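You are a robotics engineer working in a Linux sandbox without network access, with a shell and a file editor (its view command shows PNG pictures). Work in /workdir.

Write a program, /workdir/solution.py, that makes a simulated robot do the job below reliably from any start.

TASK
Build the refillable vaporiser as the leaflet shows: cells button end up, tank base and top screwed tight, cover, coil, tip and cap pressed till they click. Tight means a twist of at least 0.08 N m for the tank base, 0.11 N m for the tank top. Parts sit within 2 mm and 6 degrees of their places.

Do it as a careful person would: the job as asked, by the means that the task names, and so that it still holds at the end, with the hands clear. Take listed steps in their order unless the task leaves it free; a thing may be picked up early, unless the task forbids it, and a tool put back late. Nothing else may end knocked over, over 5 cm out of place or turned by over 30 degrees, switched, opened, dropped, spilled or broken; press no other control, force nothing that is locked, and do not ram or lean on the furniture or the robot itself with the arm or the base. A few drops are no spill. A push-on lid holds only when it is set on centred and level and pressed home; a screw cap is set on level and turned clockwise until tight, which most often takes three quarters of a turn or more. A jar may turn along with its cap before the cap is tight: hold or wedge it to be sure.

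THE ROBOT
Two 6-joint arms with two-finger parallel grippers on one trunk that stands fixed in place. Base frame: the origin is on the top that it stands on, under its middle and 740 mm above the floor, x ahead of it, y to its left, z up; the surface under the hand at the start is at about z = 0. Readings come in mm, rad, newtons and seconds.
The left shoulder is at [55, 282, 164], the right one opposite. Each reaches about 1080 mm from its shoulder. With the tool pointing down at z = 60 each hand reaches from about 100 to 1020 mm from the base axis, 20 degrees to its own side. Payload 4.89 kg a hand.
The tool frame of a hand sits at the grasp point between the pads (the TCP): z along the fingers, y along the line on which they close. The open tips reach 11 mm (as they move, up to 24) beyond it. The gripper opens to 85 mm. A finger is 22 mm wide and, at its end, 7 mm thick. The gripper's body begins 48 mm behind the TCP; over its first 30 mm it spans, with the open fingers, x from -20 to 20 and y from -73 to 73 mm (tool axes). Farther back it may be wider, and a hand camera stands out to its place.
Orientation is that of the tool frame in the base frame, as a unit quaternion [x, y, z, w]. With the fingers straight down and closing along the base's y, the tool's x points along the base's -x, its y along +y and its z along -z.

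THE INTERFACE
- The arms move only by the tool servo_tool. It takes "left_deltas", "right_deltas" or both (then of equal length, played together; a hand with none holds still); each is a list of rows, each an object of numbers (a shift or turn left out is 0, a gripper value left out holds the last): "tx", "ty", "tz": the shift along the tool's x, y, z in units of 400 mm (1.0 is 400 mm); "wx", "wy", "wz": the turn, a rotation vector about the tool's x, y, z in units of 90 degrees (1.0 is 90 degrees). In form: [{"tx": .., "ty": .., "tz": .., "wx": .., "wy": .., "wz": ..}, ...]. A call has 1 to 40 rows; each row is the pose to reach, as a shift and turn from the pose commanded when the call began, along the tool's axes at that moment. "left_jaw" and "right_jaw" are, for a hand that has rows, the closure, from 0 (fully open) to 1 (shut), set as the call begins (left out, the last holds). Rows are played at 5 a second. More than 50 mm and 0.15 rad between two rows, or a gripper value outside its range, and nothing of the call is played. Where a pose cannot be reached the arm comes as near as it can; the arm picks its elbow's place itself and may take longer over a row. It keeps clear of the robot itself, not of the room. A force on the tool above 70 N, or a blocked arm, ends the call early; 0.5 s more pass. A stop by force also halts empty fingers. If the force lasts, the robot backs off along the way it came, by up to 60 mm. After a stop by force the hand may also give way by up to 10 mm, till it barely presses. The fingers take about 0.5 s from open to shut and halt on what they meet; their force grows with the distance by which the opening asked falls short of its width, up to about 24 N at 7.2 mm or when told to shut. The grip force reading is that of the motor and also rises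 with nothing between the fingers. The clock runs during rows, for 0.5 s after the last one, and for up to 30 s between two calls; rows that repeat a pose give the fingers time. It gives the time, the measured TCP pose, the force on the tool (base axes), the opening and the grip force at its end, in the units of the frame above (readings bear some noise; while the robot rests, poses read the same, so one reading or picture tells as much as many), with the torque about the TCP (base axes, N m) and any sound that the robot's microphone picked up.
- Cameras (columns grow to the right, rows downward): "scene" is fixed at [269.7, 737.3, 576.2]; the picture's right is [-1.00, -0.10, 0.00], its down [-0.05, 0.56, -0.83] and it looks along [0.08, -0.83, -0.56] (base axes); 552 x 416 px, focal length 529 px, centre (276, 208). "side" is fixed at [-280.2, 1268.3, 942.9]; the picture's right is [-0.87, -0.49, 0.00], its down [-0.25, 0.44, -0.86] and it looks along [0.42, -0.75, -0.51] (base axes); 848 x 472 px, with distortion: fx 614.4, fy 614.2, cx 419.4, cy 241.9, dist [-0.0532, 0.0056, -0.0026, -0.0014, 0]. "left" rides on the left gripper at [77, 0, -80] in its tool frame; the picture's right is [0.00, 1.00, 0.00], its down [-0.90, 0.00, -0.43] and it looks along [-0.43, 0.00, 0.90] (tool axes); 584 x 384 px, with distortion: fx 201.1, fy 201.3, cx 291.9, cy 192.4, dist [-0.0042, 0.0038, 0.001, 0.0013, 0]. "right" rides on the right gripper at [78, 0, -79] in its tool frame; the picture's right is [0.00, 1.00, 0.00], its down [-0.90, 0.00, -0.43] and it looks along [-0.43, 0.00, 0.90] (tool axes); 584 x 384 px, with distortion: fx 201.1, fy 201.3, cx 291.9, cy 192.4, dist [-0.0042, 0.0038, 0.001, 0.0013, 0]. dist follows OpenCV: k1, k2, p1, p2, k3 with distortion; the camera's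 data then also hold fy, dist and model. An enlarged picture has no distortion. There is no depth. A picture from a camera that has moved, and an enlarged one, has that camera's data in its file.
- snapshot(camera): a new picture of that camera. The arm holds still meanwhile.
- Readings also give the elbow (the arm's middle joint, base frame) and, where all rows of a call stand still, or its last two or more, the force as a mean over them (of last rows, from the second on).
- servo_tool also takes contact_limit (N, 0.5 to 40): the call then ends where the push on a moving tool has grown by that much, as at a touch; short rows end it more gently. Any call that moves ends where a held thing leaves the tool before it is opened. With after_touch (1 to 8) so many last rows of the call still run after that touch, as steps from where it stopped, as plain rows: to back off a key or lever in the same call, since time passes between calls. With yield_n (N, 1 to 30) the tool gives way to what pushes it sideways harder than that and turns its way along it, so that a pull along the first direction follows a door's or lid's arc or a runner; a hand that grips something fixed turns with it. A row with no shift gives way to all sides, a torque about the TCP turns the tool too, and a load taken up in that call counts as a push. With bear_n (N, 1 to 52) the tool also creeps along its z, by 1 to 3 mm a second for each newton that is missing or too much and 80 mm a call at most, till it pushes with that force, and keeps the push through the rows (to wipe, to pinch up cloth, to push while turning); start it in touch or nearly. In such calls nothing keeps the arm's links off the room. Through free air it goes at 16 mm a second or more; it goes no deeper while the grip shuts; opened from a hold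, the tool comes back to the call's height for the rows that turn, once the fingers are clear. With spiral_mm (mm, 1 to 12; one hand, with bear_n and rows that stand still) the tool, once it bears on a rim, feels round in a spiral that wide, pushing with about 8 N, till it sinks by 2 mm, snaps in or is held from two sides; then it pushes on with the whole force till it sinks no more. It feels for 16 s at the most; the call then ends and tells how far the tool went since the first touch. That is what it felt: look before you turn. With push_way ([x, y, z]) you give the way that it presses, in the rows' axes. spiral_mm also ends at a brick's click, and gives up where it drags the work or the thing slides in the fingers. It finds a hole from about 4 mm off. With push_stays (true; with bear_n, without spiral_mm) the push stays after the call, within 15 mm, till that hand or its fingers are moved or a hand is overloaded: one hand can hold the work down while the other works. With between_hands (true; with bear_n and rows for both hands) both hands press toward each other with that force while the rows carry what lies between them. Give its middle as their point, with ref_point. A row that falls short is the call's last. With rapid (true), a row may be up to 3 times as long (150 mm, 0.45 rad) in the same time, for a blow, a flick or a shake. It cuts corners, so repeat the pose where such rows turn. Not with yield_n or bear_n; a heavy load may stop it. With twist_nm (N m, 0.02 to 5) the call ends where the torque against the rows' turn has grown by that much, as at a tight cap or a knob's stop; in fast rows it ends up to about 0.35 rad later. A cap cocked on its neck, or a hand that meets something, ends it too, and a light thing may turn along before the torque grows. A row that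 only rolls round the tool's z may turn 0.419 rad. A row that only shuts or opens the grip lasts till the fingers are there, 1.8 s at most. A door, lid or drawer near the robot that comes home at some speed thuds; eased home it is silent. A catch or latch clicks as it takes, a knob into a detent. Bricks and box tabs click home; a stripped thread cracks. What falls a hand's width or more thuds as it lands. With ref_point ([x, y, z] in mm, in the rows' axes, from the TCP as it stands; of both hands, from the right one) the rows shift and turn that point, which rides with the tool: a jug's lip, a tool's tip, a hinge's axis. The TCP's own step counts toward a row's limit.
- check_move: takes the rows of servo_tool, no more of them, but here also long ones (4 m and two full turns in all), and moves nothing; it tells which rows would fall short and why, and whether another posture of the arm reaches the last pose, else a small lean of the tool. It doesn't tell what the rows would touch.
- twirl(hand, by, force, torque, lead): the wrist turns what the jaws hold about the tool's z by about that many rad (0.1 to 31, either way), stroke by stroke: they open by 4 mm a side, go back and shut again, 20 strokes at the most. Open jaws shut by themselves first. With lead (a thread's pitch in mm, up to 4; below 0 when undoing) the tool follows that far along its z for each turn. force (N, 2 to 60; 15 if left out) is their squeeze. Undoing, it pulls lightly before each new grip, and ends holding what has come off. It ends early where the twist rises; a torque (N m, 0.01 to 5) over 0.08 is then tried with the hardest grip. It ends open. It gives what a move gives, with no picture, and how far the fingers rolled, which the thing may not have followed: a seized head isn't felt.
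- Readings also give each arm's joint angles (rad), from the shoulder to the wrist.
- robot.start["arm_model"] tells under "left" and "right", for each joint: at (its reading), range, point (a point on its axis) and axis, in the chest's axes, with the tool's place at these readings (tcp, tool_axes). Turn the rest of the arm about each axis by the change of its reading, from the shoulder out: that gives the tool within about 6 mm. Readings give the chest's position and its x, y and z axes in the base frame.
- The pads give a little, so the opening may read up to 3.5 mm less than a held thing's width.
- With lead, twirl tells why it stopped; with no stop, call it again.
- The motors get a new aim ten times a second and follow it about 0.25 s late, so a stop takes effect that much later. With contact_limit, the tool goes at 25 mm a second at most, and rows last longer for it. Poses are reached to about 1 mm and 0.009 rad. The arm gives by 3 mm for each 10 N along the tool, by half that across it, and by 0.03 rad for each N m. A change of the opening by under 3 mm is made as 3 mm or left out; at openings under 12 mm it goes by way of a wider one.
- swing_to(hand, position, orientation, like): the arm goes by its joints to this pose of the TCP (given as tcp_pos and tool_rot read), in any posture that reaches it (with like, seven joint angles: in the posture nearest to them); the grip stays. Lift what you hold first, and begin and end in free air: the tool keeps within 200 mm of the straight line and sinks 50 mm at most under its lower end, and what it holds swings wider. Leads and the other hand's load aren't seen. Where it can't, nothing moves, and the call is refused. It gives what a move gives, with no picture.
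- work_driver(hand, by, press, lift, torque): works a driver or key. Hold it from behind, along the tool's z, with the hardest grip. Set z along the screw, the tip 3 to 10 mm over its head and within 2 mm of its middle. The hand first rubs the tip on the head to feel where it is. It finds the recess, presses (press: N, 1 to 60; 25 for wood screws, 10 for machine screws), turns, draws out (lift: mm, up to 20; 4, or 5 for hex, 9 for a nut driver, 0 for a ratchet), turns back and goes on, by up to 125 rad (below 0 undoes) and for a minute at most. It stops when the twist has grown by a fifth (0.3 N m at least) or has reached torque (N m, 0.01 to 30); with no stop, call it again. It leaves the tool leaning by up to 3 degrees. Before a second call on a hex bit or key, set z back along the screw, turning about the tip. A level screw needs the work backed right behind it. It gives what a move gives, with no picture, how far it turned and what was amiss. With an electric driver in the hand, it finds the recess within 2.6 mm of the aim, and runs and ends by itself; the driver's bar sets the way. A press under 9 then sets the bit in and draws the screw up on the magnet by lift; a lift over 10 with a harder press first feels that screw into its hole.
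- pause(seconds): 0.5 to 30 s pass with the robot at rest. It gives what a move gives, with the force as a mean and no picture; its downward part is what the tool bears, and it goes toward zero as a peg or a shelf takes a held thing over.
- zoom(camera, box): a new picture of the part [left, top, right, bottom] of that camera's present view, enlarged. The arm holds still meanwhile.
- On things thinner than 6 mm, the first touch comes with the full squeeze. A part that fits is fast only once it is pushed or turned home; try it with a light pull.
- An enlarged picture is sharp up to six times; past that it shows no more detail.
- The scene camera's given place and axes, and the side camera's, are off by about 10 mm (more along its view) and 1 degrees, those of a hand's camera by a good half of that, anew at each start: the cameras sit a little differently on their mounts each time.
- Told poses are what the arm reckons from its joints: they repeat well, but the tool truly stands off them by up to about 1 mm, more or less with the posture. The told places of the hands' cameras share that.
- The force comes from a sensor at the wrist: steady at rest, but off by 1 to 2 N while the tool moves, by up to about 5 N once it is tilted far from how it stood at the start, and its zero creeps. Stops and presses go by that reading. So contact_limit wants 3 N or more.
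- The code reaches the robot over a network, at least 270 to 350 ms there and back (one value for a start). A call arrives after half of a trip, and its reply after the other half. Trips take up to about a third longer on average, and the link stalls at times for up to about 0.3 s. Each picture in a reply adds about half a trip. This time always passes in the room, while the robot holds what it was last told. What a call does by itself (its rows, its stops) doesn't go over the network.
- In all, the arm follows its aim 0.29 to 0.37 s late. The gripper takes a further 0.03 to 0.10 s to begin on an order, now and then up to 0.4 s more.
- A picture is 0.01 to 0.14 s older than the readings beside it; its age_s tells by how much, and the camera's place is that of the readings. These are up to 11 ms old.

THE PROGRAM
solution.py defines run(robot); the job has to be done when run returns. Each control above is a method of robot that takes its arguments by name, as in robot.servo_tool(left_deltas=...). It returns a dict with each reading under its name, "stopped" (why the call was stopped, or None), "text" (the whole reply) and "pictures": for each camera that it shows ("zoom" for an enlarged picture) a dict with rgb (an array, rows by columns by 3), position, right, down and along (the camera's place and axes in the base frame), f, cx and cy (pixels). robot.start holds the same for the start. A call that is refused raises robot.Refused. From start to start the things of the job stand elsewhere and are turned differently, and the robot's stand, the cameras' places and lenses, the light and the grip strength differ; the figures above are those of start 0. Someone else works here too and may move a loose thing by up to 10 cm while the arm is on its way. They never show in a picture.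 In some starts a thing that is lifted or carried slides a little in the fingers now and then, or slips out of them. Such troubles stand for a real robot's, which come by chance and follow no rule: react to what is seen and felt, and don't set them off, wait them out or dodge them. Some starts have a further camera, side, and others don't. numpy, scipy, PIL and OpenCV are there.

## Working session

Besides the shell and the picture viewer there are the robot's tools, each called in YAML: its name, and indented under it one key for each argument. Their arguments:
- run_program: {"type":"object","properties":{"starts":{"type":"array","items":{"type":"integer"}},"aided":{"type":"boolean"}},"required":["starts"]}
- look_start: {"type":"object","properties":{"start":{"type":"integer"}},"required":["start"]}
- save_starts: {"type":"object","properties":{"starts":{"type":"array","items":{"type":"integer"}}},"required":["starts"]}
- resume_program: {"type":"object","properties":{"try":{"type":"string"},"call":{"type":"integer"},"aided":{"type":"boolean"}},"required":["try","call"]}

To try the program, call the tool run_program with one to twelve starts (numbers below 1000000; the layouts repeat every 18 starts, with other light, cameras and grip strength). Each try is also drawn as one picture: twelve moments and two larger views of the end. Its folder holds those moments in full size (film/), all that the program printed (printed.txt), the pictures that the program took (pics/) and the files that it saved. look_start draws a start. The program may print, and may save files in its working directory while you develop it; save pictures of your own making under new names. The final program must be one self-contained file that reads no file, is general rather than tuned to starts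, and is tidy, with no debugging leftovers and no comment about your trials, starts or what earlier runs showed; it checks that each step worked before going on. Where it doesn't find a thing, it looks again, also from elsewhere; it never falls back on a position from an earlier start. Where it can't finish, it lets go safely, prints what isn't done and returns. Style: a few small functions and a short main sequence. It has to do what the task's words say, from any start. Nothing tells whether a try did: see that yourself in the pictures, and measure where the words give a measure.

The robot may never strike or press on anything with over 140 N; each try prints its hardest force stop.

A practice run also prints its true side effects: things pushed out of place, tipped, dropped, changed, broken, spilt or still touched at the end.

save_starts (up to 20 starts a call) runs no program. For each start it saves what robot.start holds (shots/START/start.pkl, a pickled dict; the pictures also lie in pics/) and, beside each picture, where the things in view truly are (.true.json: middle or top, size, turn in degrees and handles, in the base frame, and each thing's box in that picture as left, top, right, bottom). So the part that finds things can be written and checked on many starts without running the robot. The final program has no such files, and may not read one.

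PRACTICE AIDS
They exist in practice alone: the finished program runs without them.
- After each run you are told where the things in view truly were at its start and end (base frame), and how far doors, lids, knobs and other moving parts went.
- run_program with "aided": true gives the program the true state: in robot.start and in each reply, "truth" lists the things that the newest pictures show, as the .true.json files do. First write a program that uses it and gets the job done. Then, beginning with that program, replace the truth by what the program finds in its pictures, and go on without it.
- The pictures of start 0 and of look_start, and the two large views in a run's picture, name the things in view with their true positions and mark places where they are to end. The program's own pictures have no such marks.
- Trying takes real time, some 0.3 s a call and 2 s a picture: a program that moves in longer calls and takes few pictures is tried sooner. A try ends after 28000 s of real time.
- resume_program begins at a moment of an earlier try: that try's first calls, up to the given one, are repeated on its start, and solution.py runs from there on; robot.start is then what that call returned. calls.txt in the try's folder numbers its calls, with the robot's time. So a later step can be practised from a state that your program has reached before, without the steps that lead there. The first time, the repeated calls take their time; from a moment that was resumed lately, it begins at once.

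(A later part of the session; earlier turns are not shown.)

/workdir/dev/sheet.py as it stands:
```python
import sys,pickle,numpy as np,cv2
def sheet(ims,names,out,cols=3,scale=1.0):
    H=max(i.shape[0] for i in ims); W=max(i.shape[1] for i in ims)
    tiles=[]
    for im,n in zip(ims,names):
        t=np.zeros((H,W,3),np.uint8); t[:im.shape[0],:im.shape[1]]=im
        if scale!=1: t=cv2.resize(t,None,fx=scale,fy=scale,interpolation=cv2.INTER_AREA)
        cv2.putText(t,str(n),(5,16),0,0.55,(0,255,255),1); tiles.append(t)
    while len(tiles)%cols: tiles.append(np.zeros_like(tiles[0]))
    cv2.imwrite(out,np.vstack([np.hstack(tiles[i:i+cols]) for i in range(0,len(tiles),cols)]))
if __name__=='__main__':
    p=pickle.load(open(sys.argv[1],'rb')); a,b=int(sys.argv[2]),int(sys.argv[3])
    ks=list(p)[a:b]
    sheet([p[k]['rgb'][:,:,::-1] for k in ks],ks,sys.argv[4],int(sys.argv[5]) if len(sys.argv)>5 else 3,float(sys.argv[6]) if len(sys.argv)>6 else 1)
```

```bash
cd /workdir; sed -n 1,200p src/90_main.py
```

```text
# ------------------------------------------------------------- the sequence

def fetch(hand, part):
    """Takes a part. Returns whether it is held as it is built in; if not, it has been moved to where that is easier."""
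    grasp = choose_grasp(hand, part, checked=False)
    inspect(hand, part, yaw_of(-grasp.tool[:3, 0]) if grasp else 0)
    grasp = choose_grasp(hand, part)
    hemmed_in = grasp is None or len(part.balked) > 1 or grasp.tight and part.upset and len(part.pushes) < 2
    if hemmed_in and part is not hand.bench.parts[0] and (way := choose_push(hand, part)):
        push(hand, part, *way)
        return False
    if grasp is None:
        part.place, part.balked = None, []
        raise Setback(f"there is no way to take the {part.name}")
    take(hand, grasp)
    if not grasp.for_building:
        put_down(hand)
    return grasp.for_building


def make_room(hand):
    """Lifts both hands, and stretches the other arm upward."""
    for each in (hand, hand.other):
        each.line(shifted(each.tool, max(360 - each.tool[2, 3], 0) * Z))
    hand.bench.rebuild()
    hand.bench.admit(np.vstack([hand.spheres(), hand.other.spheres()]))
    if hand.other.route(PARKED, 85) is None:
        hand.swing(ASIDE)
    hand.other.swing(PARKED)


def advance(hand, body, part):
    """Takes the next step toward having a part built in."""
    hand.bench.rebuild([body])
    if abs(hand.other.joints - PARKED).max() > .3:
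        make_room(hand)
    elif hand.bench.in_doubt or body.place is None or part.place is None and not part.laid:
        find_parts(hand)
        part.laid |= part.brought and (part.place is None or bool(part.mistaken))
    elif not body.measured:
        inspect(hand, body, yaw_of(body.place[:3, 0]))
        body.measured = True
    elif part.laid:
        fasten(hand, body, part)
    elif not workable(hand, body.place, 0 if body.height > 77 else 4):
        body.measured = False
        fetch(hand, body)
    else:
        seat = sight_seat(hand, body, part)
        if fetch(hand, part):
            lay(hand, body, part, seat)
            fasten(hand, body, part)


def recover(hand, body):
    """Gets the hand empty and clear of the work. What has slipped out over its seat may lie there."""
    if (grasp := hand.grasp) is not None and (grasp.part.laid or not holding(hand, grasp.width)):
        if grasp.for_building and body.place is not None:
            grasp.part.laid |= norm((hand.tool @ grasp.hold)[:2, 3] - carry(body.place, grasp.part.seat)[:2]) < 5
        let_go(hand)
    if hand.tool[2, 3] < 220 and joints_for(shifted(hand.tool, 40 * Z), hand.side) is not None:
        hand.rise(40)
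    if hand.grasp is not None:
        put_down(hand)


def build_in(hand, body, part):
    """Works at a part till it is in and fast. Returns whether it is."""
    hand.wariness, troubled, last_setback = 0, False, None
    for _ in range(MOST_STEPS):
        try:
            if troubled:
                recover(hand, body)
            troubled = False
            advance(hand, body, part)
        except (*SETBACKS, hand.robot.Refused) as setback:
            print(f"Setback: {setback}")
            hand.bench.in_doubt |= str(setback) == last_setback
            troubled, last_setback = True, str(setback)
        if part not in hand.bench.parts:
            return True
    return False


def withdraw(hand, body):
    """Leaves the work; what the hand can't take anywhere else, it sets down on the spot."""
    try:
        recover(hand, body)
    except (*SETBACKS, hand.robot.Refused):
        if hand.grasp is not None:
            hand.line(shifted(hand.tool, -hand.tool[2, 3] * Z), 4, contact_limit=4)
            let_go(hand)
            hand.rise(60)


def run(robot):
    body, *parts = make_kit()
    bench = Bench([body, *parts])
    hand, other = Hand(robot, "left", bench), Hand(robot, "right", bench)
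    hand.other, other.other = other, hand
    for part in parts:
        if not build_in(hand, body, part):
            break
    withdraw(hand, body)
    left = [part.name for part in parts if part in bench.parts]
    print("Not done: " + ", ".join(left) if left else "The vaporiser is built.")
```

```bash
cd /workdir; ls runs/068_start169/pics | grep png | sed -n '100,217p' | tr '\n' ' '
```

```text
305_zoom.png 306_zoom.png 307_zoom.png 308_zoom.png 310_zoom.png 311_zoom.png 312_zoom.png 313_zoom.png 315_zoom.png 316_zoom.png 317_zoom.png 318_zoom.png 320_zoom.png 321_zoom.png 322_zoom.png 323_zoom.png 326_zoom.png 327_zoom.png 328_zoom.png 329_zoom.png 331_zoom.png 332_zoom.png 333_zoom.png 334_zoom.png 337_zoom.png 339_zoom.png 341_zoom.png 343_zoom.png 345_zoom.png 351_zoom.png 353_zoom.png 354_zoom.png 358_zoom.png 364_zoom.png 367_zoom.png 369_zoom.png 372_zoom.png 374_zoom.png 375_zoom.png 379_zoom.png 386_zoom.png 388_zoom.png 390_zoom.png 393_zoom.png 395_zoom.png 396_zoom.png 400_zoom.png 401_zoom.png 416_zoom.png 418_zoom.png 420_zoom.png 423_zoom.png 425_zoom.png 426_zoom.png 432_zoom.png 433_zoom.png 451_zoom.png 453_zoom.png 456_zoom.png 458_zoom.png 461_zoom.png 463_zoom.png 464_zoom.png 468_zoom.png 469_zoom.png 488_zoom.png 490_zoom.png 492_zoom.png 495_zoom.png 497_zoom.png 498_zoom.png 502_zoom.png 503_zoom.png 512_zoom.png 519_zoom.png 526_zoom.png 534_zoom.png 541_zoom.png 552_zoom.png 564_zoom.png 566_zoom.png 568_zoom.png 570_zoom.png 572_zoom.png 576_zoom.png 578_zoom.png 579_zoom.png 583_zoom.png 589_zoom.png 591_zoom.png 593_zoom.png 596_zoom.png 598_zoom.png 599_zoom.png 604_zoom.png 610_zoom.png 612_zoom.png 614_zoom.png 617_zoom.png 619_zoom.png 620_zoom.png 624_zoom.png 625_zoom.png 641_zoom.png 643_zoom.png 645_zoom.png 648_zoom.png 650_zoom.png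 651_zoom.png 655_zoom.png 661_zoom.png 663_zoom.png 665_zoom.png 669_zoom.png 671_zoom.png 672_zoom.png 676_zoom.png 677_zoom.png 
```

```bash
cd /workdir; cat > /tmp/ps.py <<'E'
import sys,glob,cv2
sys.path.insert(0,'/workdir/dev')
from sheet import sheet
d=sys.argv[1]; a,b=int(sys.argv[2]),int(sys.argv[3]); step=int(sys.argv[4]) if len(sys.argv)>4 else 1
fs=[f for f in sorted(glob.glob(f'/workdir/runs/{d}/pics/*.png')) if a<=int(f.split('/')[-1].split('_')[0])<=b][::step]
ims=[cv2.resize(cv2.imread(f),(300,200)) for f in fs]
sheet(ims,[f.split('/')[-1] for f in fs],'/tmp/s.png',5,1)
E
python /tmp/ps.py 068_start169 364 469
```

```text
(no output)
```

View /tmp/s.png

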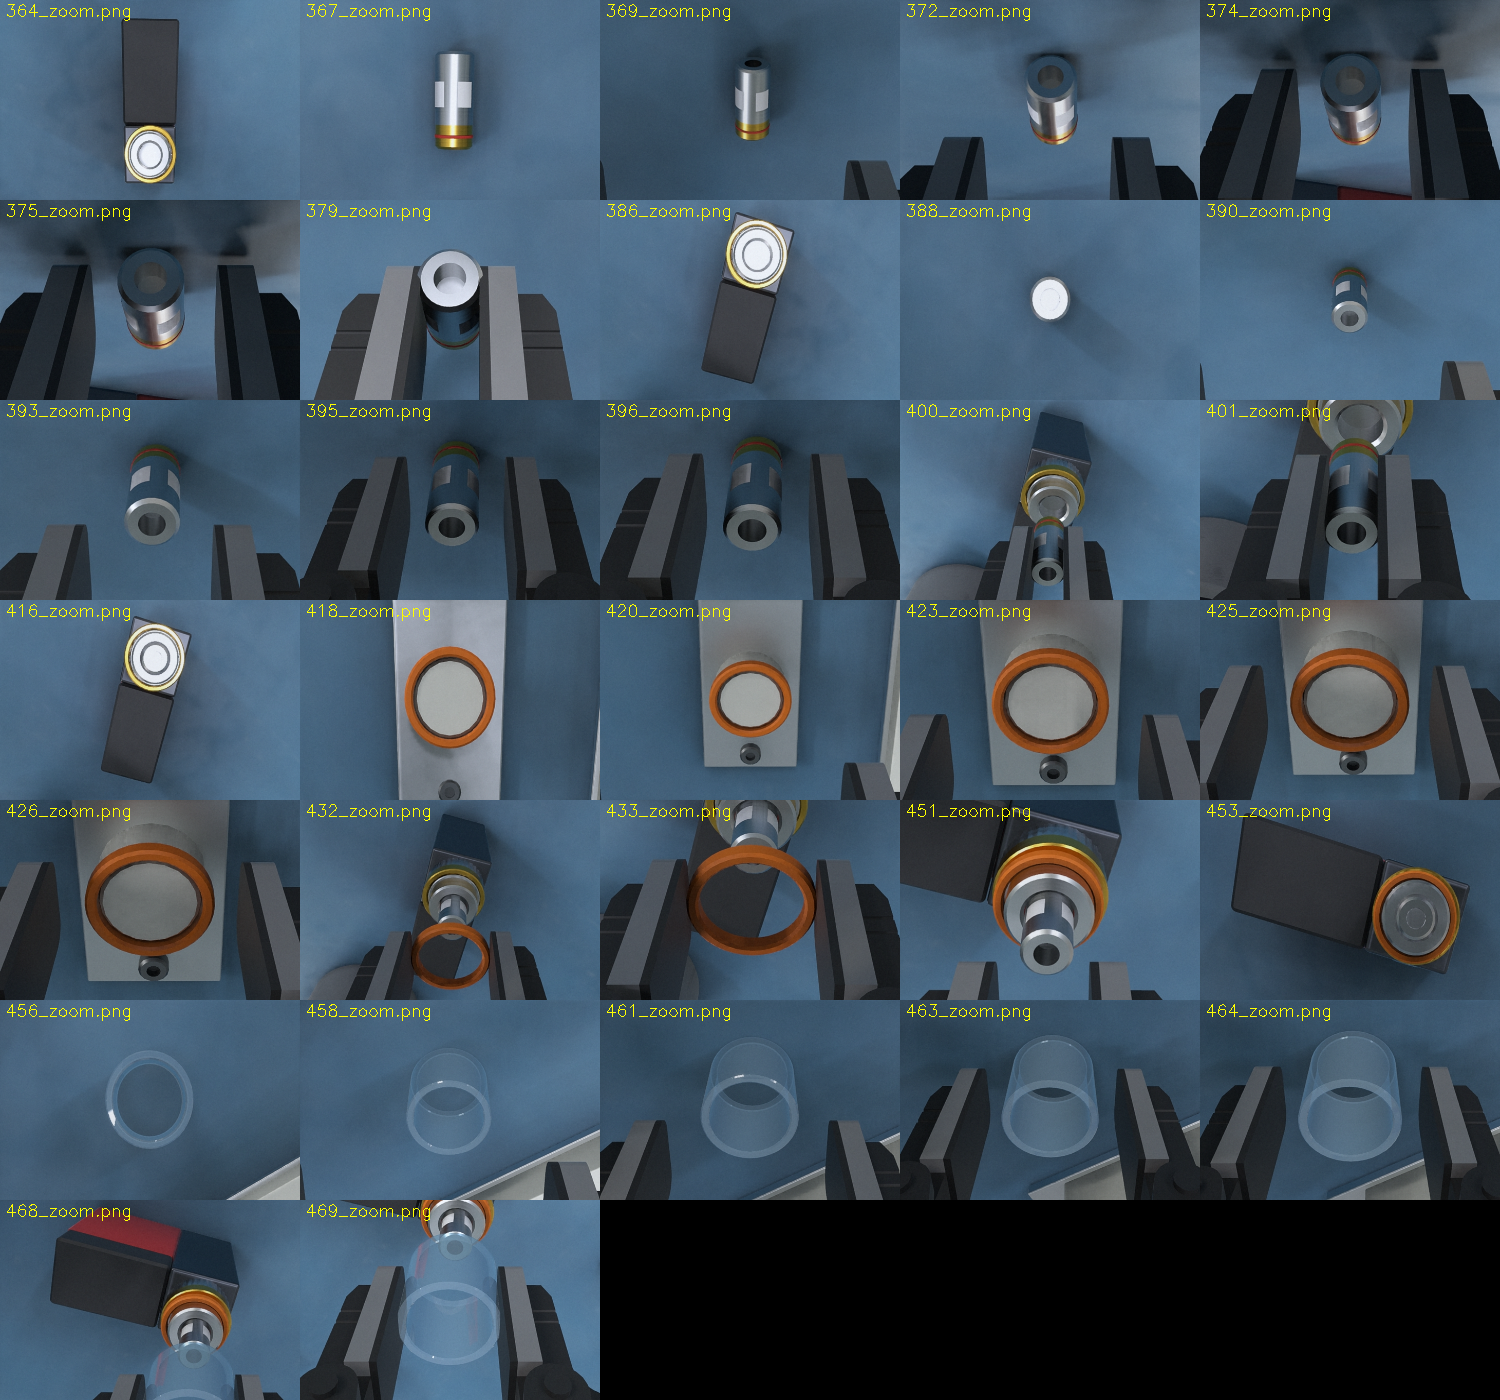

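```bash
cd /workdir; python /tmp/ps.py 068_start169 280 363
```

```text
(no output)
```

View /tmp/s.png

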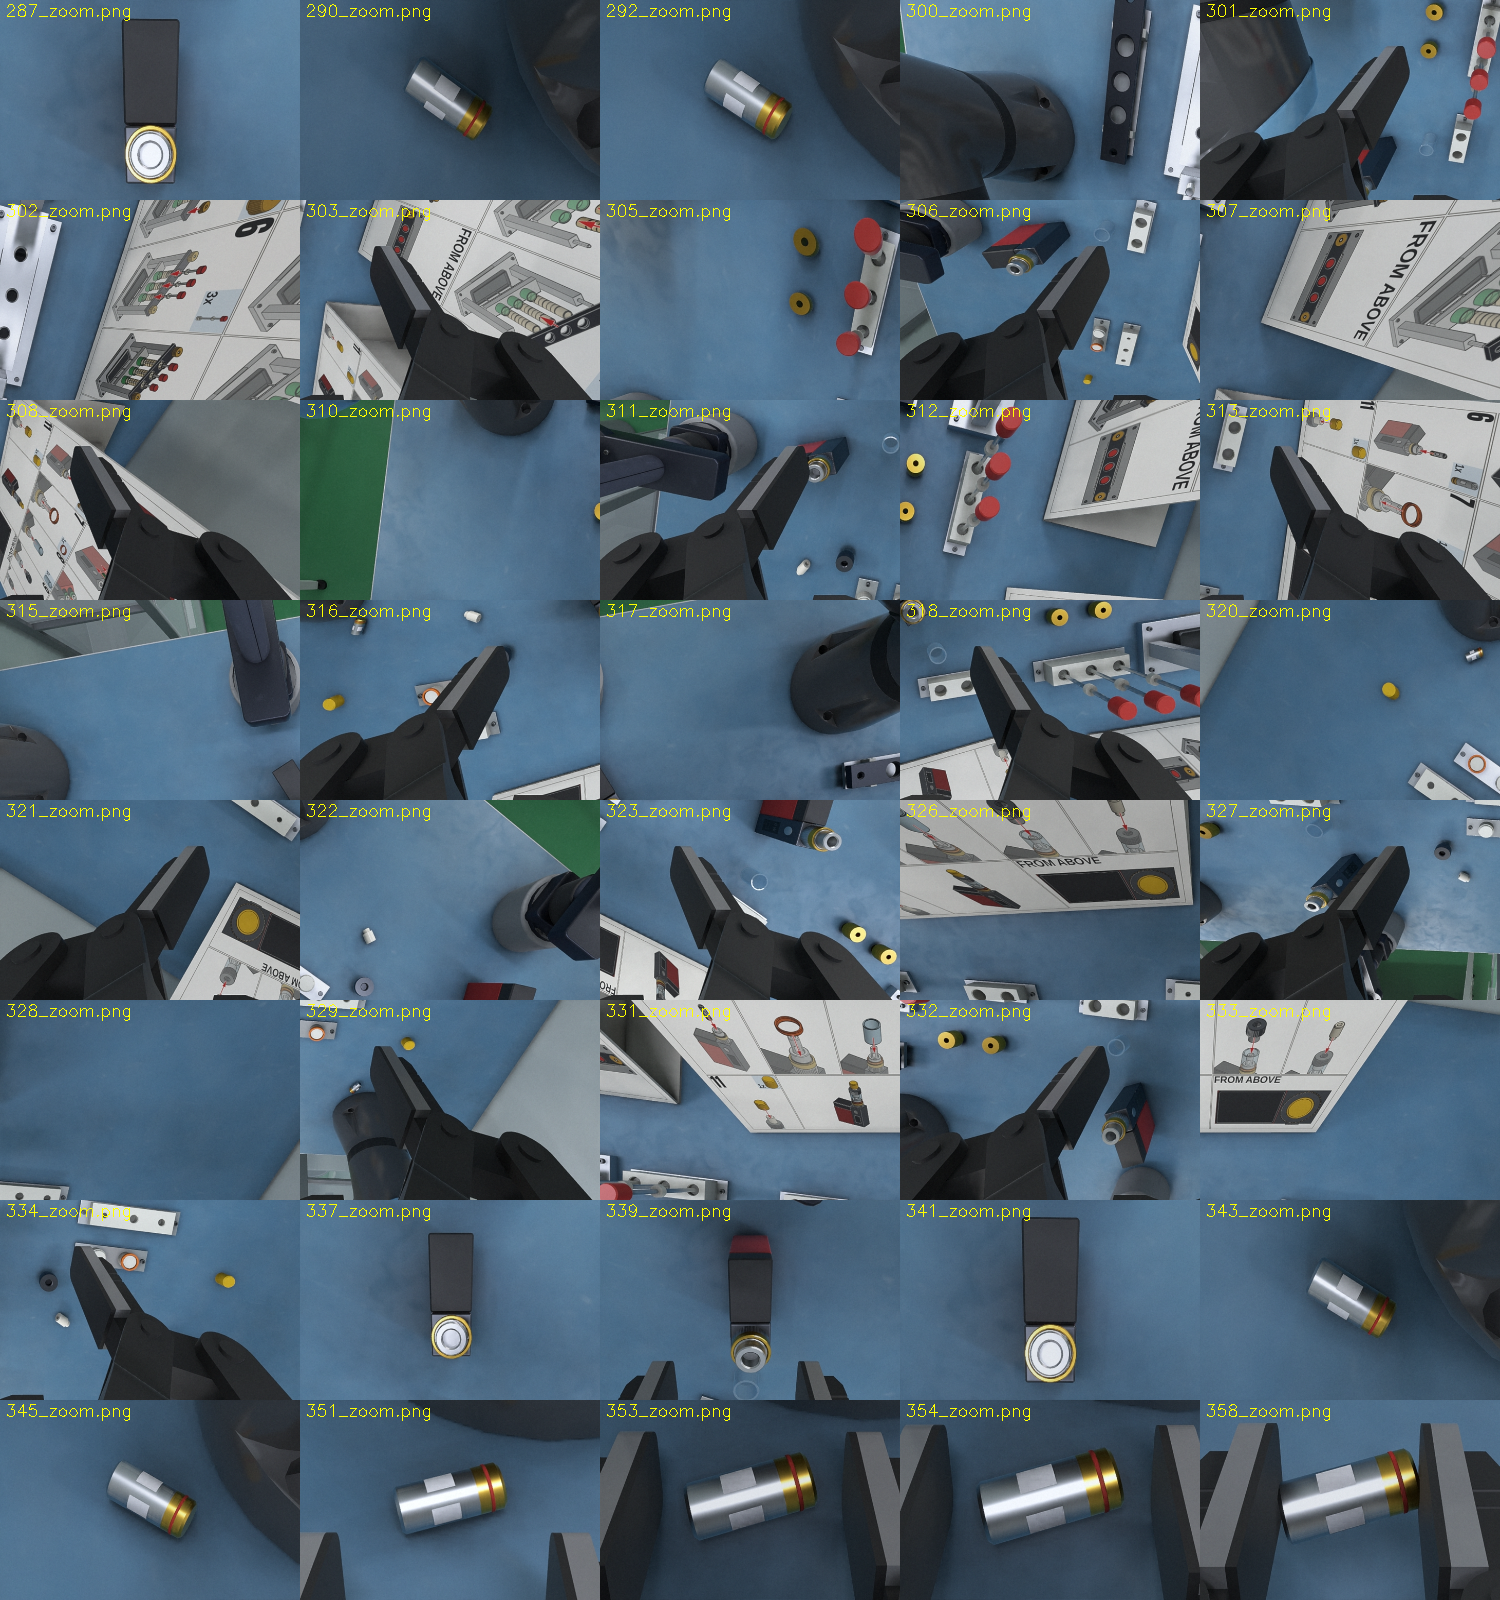

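run_program:
  starts: [170,171,172,173,174,175,176,177]

```text
start 170: the program ran to its end; ended at 1261 s after 593 calls; force stops 0; side effects: none; picture: runs/069_start170/film.png
truly, at the start (base frame, mm): vaporiser body middle [186.0, 156.0, 38.0], turned 126.0 degrees; battery cell middle [338.0, 213.0, 33.0], turned -79.0 degrees; battery cell middle [98.0, 59.0, 33.0], turned 161.0 degrees; air ring middle [234.0, -79.0, 17.0], turned -90.0 degrees; seal ring middle [234.0, -131.0, 16.0], turned -90.0 degrees; tank tube middle [246.0, 337.0, 13.0], turned 142.0 degrees; cell cover middle [189.0, 36.0, 8.0], turned -138.0 degrees; tank base middle [148.0, -43.0, 15.0], turned -57.0 degrees; heating coil middle [48.0, 114.0, 6.0], turned -63.0 degrees; tank top middle [126.0, -107.0, 12.0], turned 49.0 degrees; drip tip middle [198.0, -214.0, 8.0], turned -9.0 degrees; dust cap middle [424.0, -185.0, 7.0], turned 97.0 degrees; leaflet middle [500.0, 84.0, 133.0], turned -93.0 degrees; dosing plunger middle [284.0, 406.0, 63.0], turned -90.0 degrees; dosing plunger middle [284.0, 450.0, 63.0], turned -90.0 degrees; dosing plunger middle [284.0, 494.0, 63.0], turned -90.0 degrees
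truly, at the end (base frame, mm): vaporiser body middle [189.0, 157.0, 38.0], turned 130.0 degrees; battery cell middle [192.0, 154.0, 39.0], turned -54.0 degrees; battery cell middle [207.0, 136.0, 39.0], turned 66.0 degrees; air ring middle [172.0, 177.0, 89.0], turned -54.0 degrees; seal ring middle [172.0, 177.0, 95.0], turned -32.0 degrees; tank tube middle [172.0, 177.0, 110.0], turned 145.0 degrees; cell cover middle [199.0, 145.0, 68.0], turned -50.0 degrees; tank base middle [172.0, 177.0, 87.0], turned -32.0 degrees; heating coil middle [172.0, 177.0, 106.0], turned -31.0 degrees; tank top middle [172.0, 177.0, 123.0], turned 67.0 degrees; drip tip middle [172.0, 177.0, 140.0], turned -18.0 degrees; dust cap middle [172.0, 177.0, 147.0], turned 67.0 degrees; dosing plunger middle [284.0, 406.0, 63.0], turned -90.0 degrees; thumb nut middle [194.0, 415.0, 9.0], turned -90.0 degrees; leaflet middle [500.0, 84.0, 133.0], turned -93.0 degrees
The vaporiser is built.

start 171: the program ran to its end; ended at 1447 s after 658 calls; force stops 0; side effects: none; picture: runs/069_start171/film.png
truly, at the start (base frame, mm): vaporiser body middle [25.0, -204.0, 38.0], turned 71.0 degrees; battery cell middle [286.0, 327.0, 9.0], turned 179.0 degrees; battery cell middle [238.0, 39.0, 33.0], turned -85.0 degrees; air ring middle [234.0, -79.0, 17.0], turned -90.0 degrees; seal ring middle [234.0, -131.0, 16.0], turned -90.0 degrees; tank tube middle [122.0, 98.0, 13.0], turned 102.0 degrees; cell cover middle [11.0, 197.0, 8.0], turned -30.0 degrees; tank base middle [119.0, -231.0, 15.0], turned -51.0 degrees; heating coil middle [222.0, -221.0, 6.0], turned 61.0 degrees; tank top middle [298.0, 57.0, 12.0], turned -154.0 degrees; drip tip middle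 [188.0, -114.0, 8.0], turned -32.0 degrees; dust cap middle [137.0, -164.0, 7.0], turned 20.0 degrees; leaflet middle [517.0, 8.0, 133.0], turned -93.0 degrees
truly, at the end (base frame, mm): vaporiser body middle [446.0, 281.0, 38.0], turned 118.0 degrees; battery cell middle [459.0, 256.0, 39.0], turned -15.0 degrees; air ring middle [433.0, 303.0, 89.0], turned -80.0 degrees; seal ring middle [434.0, 304.0, 95.0], turned -99.0 degrees; tank tube middle [433.0, 303.0, 110.0], turned 172.0 degrees; cell cover middle [453.0, 266.0, 68.0], turned -62.0 degrees; tank base middle [434.0, 303.0, 87.0], turned 25.0 degrees; heating coil middle [434.0, 303.0, 106.0], turned 81.0 degrees; tank top middle [434.0, 303.0, 123.0], turned -89.0 degrees; drip tip middle [434.0, 303.0, 140.0], turned 160.0 degrees; dust cap middle [434.0, 303.0, 147.0], turned 27.0 degrees; dosing plunger middle [284.0, 406.0, 63.0], turned -90.0 degrees; dosing plunger middle [284.0, 450.0, 63.0], turned -90.0 degrees; dosing plunger middle [284.0, 494.0, 63.0], turned -90.0 degrees; leaflet middle [517.0, 8.0, 133.0], turned -93.0 degrees; thumb nut middle [194.0, 415.0, 9.0], turned -90.0 degrees
The vaporiser is built.

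start 172: the program ran to its end; ended at 1715 s after 804 calls; force stops 0; side effects: none; picture: runs/069_start172/film.png
truly, at the start (base frame, mm): vaporiser body middle [338.0, 322.0, 38.0], turned 129.0 degrees; battery cell middle [258.0, 316.0, 33.0], turned -73.0 degrees; battery cell middle [180.0, -54.0, 33.0], turned -34.0 degrees; air ring middle [234.0, -79.0, 17.0], turned -90.0 degrees; seal ring middle [234.0, -131.0, 16.0], turned -90.0 degrees; tank tube middle [220.0, -234.0, 13.0], turned 144.0 degrees; cell cover middle [266.0, 126.0, 8.0], turned -10.0 degrees; tank base middle [178.0, -113.0, 15.0], turned 6.0 degrees; tank top middle [203.0, 66.0, 12.0], turned -27.0 degrees; drip tip middle [198.0, 137.0, 8.0], turned -26.0 degrees; dust cap middle [156.0, 13.0, 7.0], turned 139.0 degrees; leaflet middle [508.0, 665.0, 133.0], turned -90.0 degrees; leaflet middle [513.0, 90.0, 133.0], turned -84.0 degrees; dosing plunger middle [284.0, 494.0, 63.0], turned -90.0 degrees; dosing plunger middle [284.0, 450.0, 63.0], turned -90.0 degrees; dosing plunger middle [284.0, 406.0, 63.0], turned -90.0 degrees
truly, at the end (base frame, mm): vaporiser body middle [463.0, -200.0, 38.0], turned 119.0 degrees; battery cell middle [477.0, -224.0, 39.0], turned 106.0 degrees; battery cell middle [465.0, -204.0, 39.0], turned 5.0 degrees; air ring middle [451.0, -178.0, 89.0], turned -91.0 degrees; seal ring middle [451.0, -178.0, 95.0], turned -137.0 degrees; tank tube middle [451.0, -178.0, 110.0], turned -158.0 degrees; cell cover middle [471.0, -214.0, 68.0], turned 119.0 degrees; tank base middle [451.0, -178.0, 87.0], turned 110.0 degrees; tank top middle [451.0, -178.0, 123.0], turned 33.0 degrees; drip tip middle [451.0,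 -178.0, 140.0], turned -25.0 degrees; dust cap middle [451.0, -178.0, 147.0], turned -161.0 degrees; leaflet middle [513.0, 90.0, 133.0], turned -84.0 degrees
Setback: the left arm fell short: stopped in row 5 (left hand): the held thing left the tool; the commanded pose is now the measured one
Setback: the cover has moved
Setback: the left arm fell short: stopped in row 8 (left hand): the held thing left the tool; the commanded pose is now the measured one
Setback: the tank top has slid in the fingers
The vaporiser is built.

start 173: the program ran to its end; ended at 1337 s after 647 calls; force stops 0; side effects: none; picture: runs/069_start173/film.png
truly, at the start (base frame, mm): vaporiser body middle [183.0, 63.0, 38.0], turned -155.0 degrees; battery cell middle [475.0, 158.0, 33.0], turned -156.0 degrees; battery cell middle [459.0, 108.0, 33.0], turned -117.0 degrees; air ring middle [334.0, -179.0, 17.0], turned -90.0 degrees; seal ring middle [334.0, -231.0, 16.0], turned -90.0 degrees; tank tube middle [445.0, -7.0, 13.0], turned 102.0 degrees; cell cover middle [190.0, -90.0, 8.0], turned -138.0 degrees; tank base middle [402.0, -94.0, 15.0], turned 103.0 degrees; heating coil middle [447.0, -71.0, 6.0], turned -135.0 degrees; tank top middle [259.0, -333.0, 12.0], turned -19.0 degrees; drip tip middle [486.0, -146.0, 8.0], turned -17.0 degrees; dust cap middle [277.0, -215.0, 7.0], turned 57.0 degrees; leaflet middle [617.0, 16.0, 133.0], turned -90.0 degrees; dosing plunger middle [384.0, 306.0, 63.0], turned -90.0 degrees
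truly, at the end (base frame, mm): vaporiser body middle [188.0, 54.0, 38.0], turned -169.0 degrees; battery cell middle [215.0, 59.0, 39.0], turned 166.0 degrees; battery cell middle [192.0, 55.0, 39.0], turned -135.0 degrees; air ring middle [163.0, 49.0, 89.0], turned -138.0 degrees; seal ring middle [163.0, 49.0, 95.0], turned -5.0 degrees; tank tube middle [163.0, 50.0, 110.0], turned 97.0 degrees; cell cover middle [204.0, 57.0, 68.0], turned -169.0 degrees; tank base middle [163.0, 49.0, 87.0], turned 85.0 degrees; heating coil middle [163.0, 49.0, 106.0], turned -164.0 degrees; tank top middle [163.0, 49.0, 123.0], turned -89.0 degrees; drip tip middle [163.0, 49.0, 140.0], turned 82.0 degrees; dust cap middle [163.0, 49.0, 147.0], turned -3.0 degrees; thumb nut middle [294.0, 315.0, 9.0], turned -90.0 degrees; dosing plunger middle [384.0, 306.0, 63.0], turned -90.0 degrees; dosing plunger middle [384.0, 350.0, 63.0], turned -90.0 degrees; thumb nut middle [294.0, 385.0, 9.0], turned -90.0 degrees
Setback: the left arm fell short: stopped in row 11 (left hand): the held thing left the tool; the commanded pose is now the measured one
The vaporiser is built.

start 174: the program ran to its end; ended at 1177 s after 577 calls; force stops 0; side effects: none; picture: runs/069_start174/film.png
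truly, at the start (base frame, mm): vaporiser body middle [277.0, 17.0, 38.0], turned 28.0 degrees; battery cell middle [230.0, 151.0, 33.0], turned -22.0 degrees; battery cell middle [165.0, -83.0, 33.0], turned 99.0 degrees; air ring middle [234.0, -179.0, 17.0], turned -90.0 degrees; seal ring middle [234.0, -231.0, 16.0], turned -90.0 degrees; tank tube middle [100.0, -102.0, 13.0], turned -90.0 degrees; cell cover middle [102.0, 106.0, 8.0], turned 52.0 degrees; tank base middle [291.0, -87.0, 15.0], turned 62.0 degrees; heating coil middle [158.0, -291.0, 6.0], turned -56.0 degrees; tank top middle [83.0, -189.0, 12.0], turned -52.0 degrees; drip tip middle [139.0, -181.0, 8.0], turned -85.0 degrees; dust cap middle [-29.0, -207.0, 7.0], turned -95.0 degrees; leaflet middle [505.0, 13.0, 133.0], turned -97.0 degrees; dosing plunger middle [284.0, 306.0, 63.0], turned -90.0 degrees; dosing plunger middle [284.0, 350.0, 63.0], turned -90.0 degrees
truly, at the end (base frame, mm): vaporiser body middle [278.0, 28.0, 38.0], turned -1.0 degrees; battery cell middle [250.0, 28.0, 39.0], turned -37.0 degrees; battery cell middle [273.0, 28.0, 39.0], turned 99.0 degrees; air ring middle [303.0, 27.0, 89.0], turned -16.0 degrees; seal ring middle [303.0, 28.0, 95.0], turned -74.0 degrees; tank tube middle [303.0, 27.0, 110.0], turned -91.0 degrees; cell cover middle [261.0, 28.0, 68.0], turned 179.0 degrees; tank base middle [303.0, 27.0, 87.0], turned 91.0 degrees; heating coil middle [303.0, 27.0, 106.0], turned 146.0 degrees; tank top middle [303.0, 27.0, 123.0], turned -69.0 degrees; drip tip middle [303.0, 27.0, 140.0], turned -66.0 degrees; dust cap middle [303.0, 27.0, 147.0], turned -127.0 degrees; leaflet middle [505.0, 13.0, 133.0], turned -97.0 degrees; dosing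 plunger middle [284.0, 306.0, 63.0], turned -90.0 degrees; dosing plunger middle [284.0, 350.0, 63.0], turned -90.0 degrees; thumb nut middle [194.0, 315.0, 9.0], turned -90.0 degrees
The vaporiser is built.

start 175: the program ran to its end; ended at 1367 s after 616 calls; force stops 0; side effects: none; picture: runs/069_start175/film.png
truly, at the start (base frame, mm): vaporiser body middle [146.0, 162.0, 38.0], turned -122.0 degrees; battery cell middle [324.0, 183.0, 33.0], turned -22.0 degrees; battery cell middle [230.0, 37.0, 33.0], turned 166.0 degrees; air ring middle [234.0, -129.0, 17.0], turned -90.0 degrees; seal ring middle [234.0, -181.0, 16.0], turned -90.0 degrees; tank tube middle [67.0, -92.0, 13.0], turned -34.0 degrees; cell cover middle [341.0, 278.0, 8.0], turned -141.0 degrees; tank base middle [144.0, -321.0, 15.0], turned -63.0 degrees; heating coil middle [206.0, -48.0, 6.0], turned -129.0 degrees; tank top middle [284.0, -45.0, 12.0], turned -86.0 degrees; drip tip middle [173.0, 44.0, 8.0], turned 41.0 degrees; dust cap middle [131.0, 57.0, 7.0], turned -89.0 degrees; leaflet middle [508.0, 615.0, 133.0], turned -90.0 degrees; leaflet middle [505.0, 41.0, 133.0], turned -90.0 degrees; dosing plunger middle [284.0, 444.0, 63.0], turned -90.0 degrees; dosing plunger middle [284.0, 400.0, 63.0], turned -90.0 degrees
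truly, at the end (base frame, mm): vaporiser body middle [147.0, 162.0, 38.0], turned -122.0 degrees; battery cell middle [150.0, 165.0, 39.0], turned 21.0 degrees; battery cell middle [162.0, 185.0, 39.0], turned -166.0 degrees; air ring middle [234.0, -129.0, 17.0], turned -90.0 degrees; seal ring middle [234.0, -181.0, 16.0], turned -90.0 degrees; tank tube middle [67.0, -92.0, 13.0], turned -34.0 degrees; cell cover middle [156.0, 175.0, 68.0], turned -122.0 degrees; tank base middle [193.0, -374.0, 18.0], turned 177.0 degrees; heating coil middle [206.0, -48.0, 6.0], turned -129.0 degrees; tank top middle [284.0, -45.0, 12.0], turned -86.0 degrees; drip tip middle [173.0, 44.0, 8.0], turned 41.0 degrees; dust cap middle [131.0, 57.0, 7.0], turned -89.0 degrees; dosing plunger middle [284.0, 356.0, 63.0], turned -90.0 degrees; dosing plunger middle [284.0, 400.0, 63.0], turned -90.0 degrees; dosing plunger middle [284.0, 444.0, 63.0], turned -90.0 degrees; thumb nut middle [194.0, 435.0, 9.0], turned -90.0 degrees
Setback: the tank base has moved
Setback: the tank base is not where it was seen
Setback: the tank base is not where it was seen
Setback: the tank base is not where it was seen
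Setback: the tank base is not where it was seen
Setback: the tank base is not where it was seen
Setback: the tank base is not where it was seen
Setback: the tank base is not where it was seen
Setback: the tank base is not where it was seen
Setback: the tank base is not where it was seen
Not done: tank base, air ring, coil, seal ring, tube, tank top, drip tip, dust cap

start 176: the program ran to its end; ended at 1350 s after 616 calls; force stops 0; side effects: none; picture: runs/069_start176/film.png
truly, at the start (base frame, mm): vaporiser body middle [148.0, -269.0, 38.0], turned 39.0 degrees; battery cell middle [202.0, 141.0, 33.0], turned 145.0 degrees; battery cell middle [266.0, 61.0, 33.0], turned -29.0 degrees; air ring middle [234.0, -129.0, 17.0], turned -90.0 degrees; seal ring middle [234.0, -181.0, 16.0], turned -90.0 degrees; tank tube middle [146.0, 187.0, 13.0], turned -13.0 degrees; cell cover middle [51.0, 97.0, 8.0], turned -81.0 degrees; tank base middle [242.0, -46.0, 15.0], turned -92.0 degrees; heating coil middle [193.0, 115.0, 6.0], turned 2.0 degrees; tank top middle [282.0, 12.0, 12.0], turned 160.0 degrees; drip tip middle [124.0, -56.0, 8.0], turned -22.0 degrees; dust cap middle [362.0, 42.0, 7.0], turned 85.0 degrees; leaflet middle [528.0, -2.0, 133.0], turned -89.0 degrees
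truly, at the end (base frame, mm): vaporiser body middle [450.0, 273.0, 38.0], turned -152.0 degrees; battery cell middle [475.0, 285.0, 39.0], turned 174.0 degrees; battery cell middle [454.0, 274.0, 39.0], turned -2.0 degrees; air ring middle [427.0, 261.0, 89.0], turned -158.0 degrees; seal ring middle [427.0, 261.0, 95.0], turned -5.0 degrees; tank tube middle [427.0, 261.0, 110.0], turned -30.0 degrees; cell cover middle [464.0, 280.0, 68.0], turned -152.0 degrees; tank base middle [427.0, 261.0, 87.0], turned -110.0 degrees; heating coil middle [427.0, 261.0, 106.0], turned -104.0 degrees; tank top middle [427.0, 261.0, 123.0], turned 179.0 degrees; drip tip middle [427.0, 261.0, 140.0], turned -79.0 degrees; dust cap middle [427.0, 261.0, 147.0], turned 129.0 degrees; dosing plunger middle [284.0, 356.0, 63.0], turned -90.0 degrees; leaflet middle [528.0, -2.0, 133.0], turned -89.0 degrees; thumb nut middle [194.0, 365.0, 9.0], turned -90.0 degrees; leaflet middle [507.0, 615.0, 133.0], turned -90.0 degrees
The vaporiser is built.

start 177: the program ran to its end; ended at 1489 s after 697 calls; force stops 0; side effects: none; picture: runs/069_start177/film.png
truly, at the start (base frame, mm): vaporiser body middle [219.0, -21.0, 38.0], turned -122.0 degrees; battery cell middle [206.0, 216.0, 33.0], turned -77.0 degrees; battery cell middle [194.0, -168.0, 33.0], turned -82.0 degrees; air ring middle [284.0, -179.0, 17.0], turned -90.0 degrees; seal ring middle [284.0, -231.0, 16.0], turned -90.0 degrees; tank tube middle [408.0, -24.0, 13.0], turned 26.0 degrees; cell cover middle [124.0, 88.0, 8.0], turned 2.0 degrees; tank base middle [225.0, -274.0, 15.0], turned -87.0 degrees; heating coil middle [349.0, -344.0, 6.0], turned 128.0 degrees; tank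 top middle [291.0, -91.0, 12.0], turned 75.0 degrees; drip tip middle [392.0, -113.0, 8.0], turned 84.0 degrees; dust cap middle [354.0, -18.0, 7.0], turned 106.0 degrees; leaflet middle [573.0, -31.0, 133.0], turned -94.0 degrees; dosing plunger middle [334.0, 306.0, 63.0], turned -90.0 degrees; dosing plunger middle [334.0, 350.0, 63.0], turned -90.0 degrees; dosing plunger middle [334.0, 394.0, 63.0], turned -90.0 degrees
truly, at the end (base frame, mm): vaporiser body middle [222.0, -25.0, 38.0], turned -123.0 degrees; battery cell middle [224.0, -21.0, 39.0], turned -65.0 degrees; battery cell middle [237.0, -1.0, 39.0], turned -70.0 degrees; air ring middle [209.0, -46.0, 89.0], turned -107.0 degrees; seal ring middle [209.0, -46.0, 95.0], turned 87.0 degrees; tank tube middle [209.0, -46.0, 110.0], turned -7.0 degrees; cell cover middle [231.0, -11.0, 68.0], turned 57.0 degrees; tank base middle [208.0, -46.0, 87.0], turned -75.0 degrees; heating coil middle [208.0, -46.0, 106.0], turned 106.0 degrees; tank top middle [208.0, -46.0, 123.0], turned 156.0 degrees; drip tip middle [208.0, -46.0, 140.0], turned -79.0 degrees; dust cap middle [208.0, -46.0, 147.0], turned 132.0 degrees; leaflet middle [573.0, -31.0, 133.0], turned -94.0 degrees; dosing plunger middle [334.0, 306.0, 63.0], turned -90.0 degrees; thumb nut middle [244.0, 315.0, 9.0], turned -90.0 degrees
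Setback: the left arm fell short: stopped in row 36 (left hand): the held thing left the tool; the commanded pose is now the measured one
Setback: the left arm fell short: stopped in row 6 (left hand): the held thing left the tool; the commanded pose is now the measured one
The vaporiser is built.
```

```bash
cd /workdir; ls runs/069_start175/pics | grep png | sed -n '55,140p' | tr '\n' ' '; python /tmp/ps.py 069_start175 150 250
```

```text
119_zoom.png 121_zoom.png 124_zoom.png 127_zoom.png 128_zoom.png 132_zoom.png 133_zoom.png 149_zoom.png 151_zoom.png 153_zoom.png 157_zoom.png 159_zoom.png 160_zoom.png 164_zoom.png 165_zoom.png 183_zoom.png 185_zoom.png 187_zoom.png 191_zoom.png 194_zoom.png 196_zoom.png 197_zoom.png 198_zoom.png 200_zoom.png 201_zoom.png 202_zoom.png 203_zoom.png 205_zoom.png 206_zoom.png 207_zoom.png 208_zoom.png 210_zoom.png 211_zoom.png 212_zoom.png 213_zoom.png 216_zoom.png 217_zoom.png 218_zoom.png 219_zoom.png 221_zoom.png 222_zoom.png 223_zoom.png 224_zoom.png 226_zoom.png 227_zoom.png 228_zoom.png 229_zoom.png 232_zoom.png 234_zoom.png 236_zoom.png 239_zoom.png 241_zoom.png 244_zoom.png 245_zoom.png 246_zoom.png 247_zoom.png 249_zoom.png 250_zoom.png 251_zoom.png 252_zoom.png 255_zoom.png 256_zoom.png 257_zoom.png 258_zoom.png 260_zoom.png 261_zoom.png 262_zoom.png 263_zoom.png 265_zoom.png 266_zoom.png 267_zoom.png 268_zoom.png 270_zoom.png 271_zoom.png 272_zoom.png 273_zoom.png 276_zoom.png 277_zoom.png 278_zoom.png 279_zoom.png 282_zoom.png 284_zoom.png 286_zoom.png 288_zoom.png 290_zoom.png 294_zoom.png 
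```

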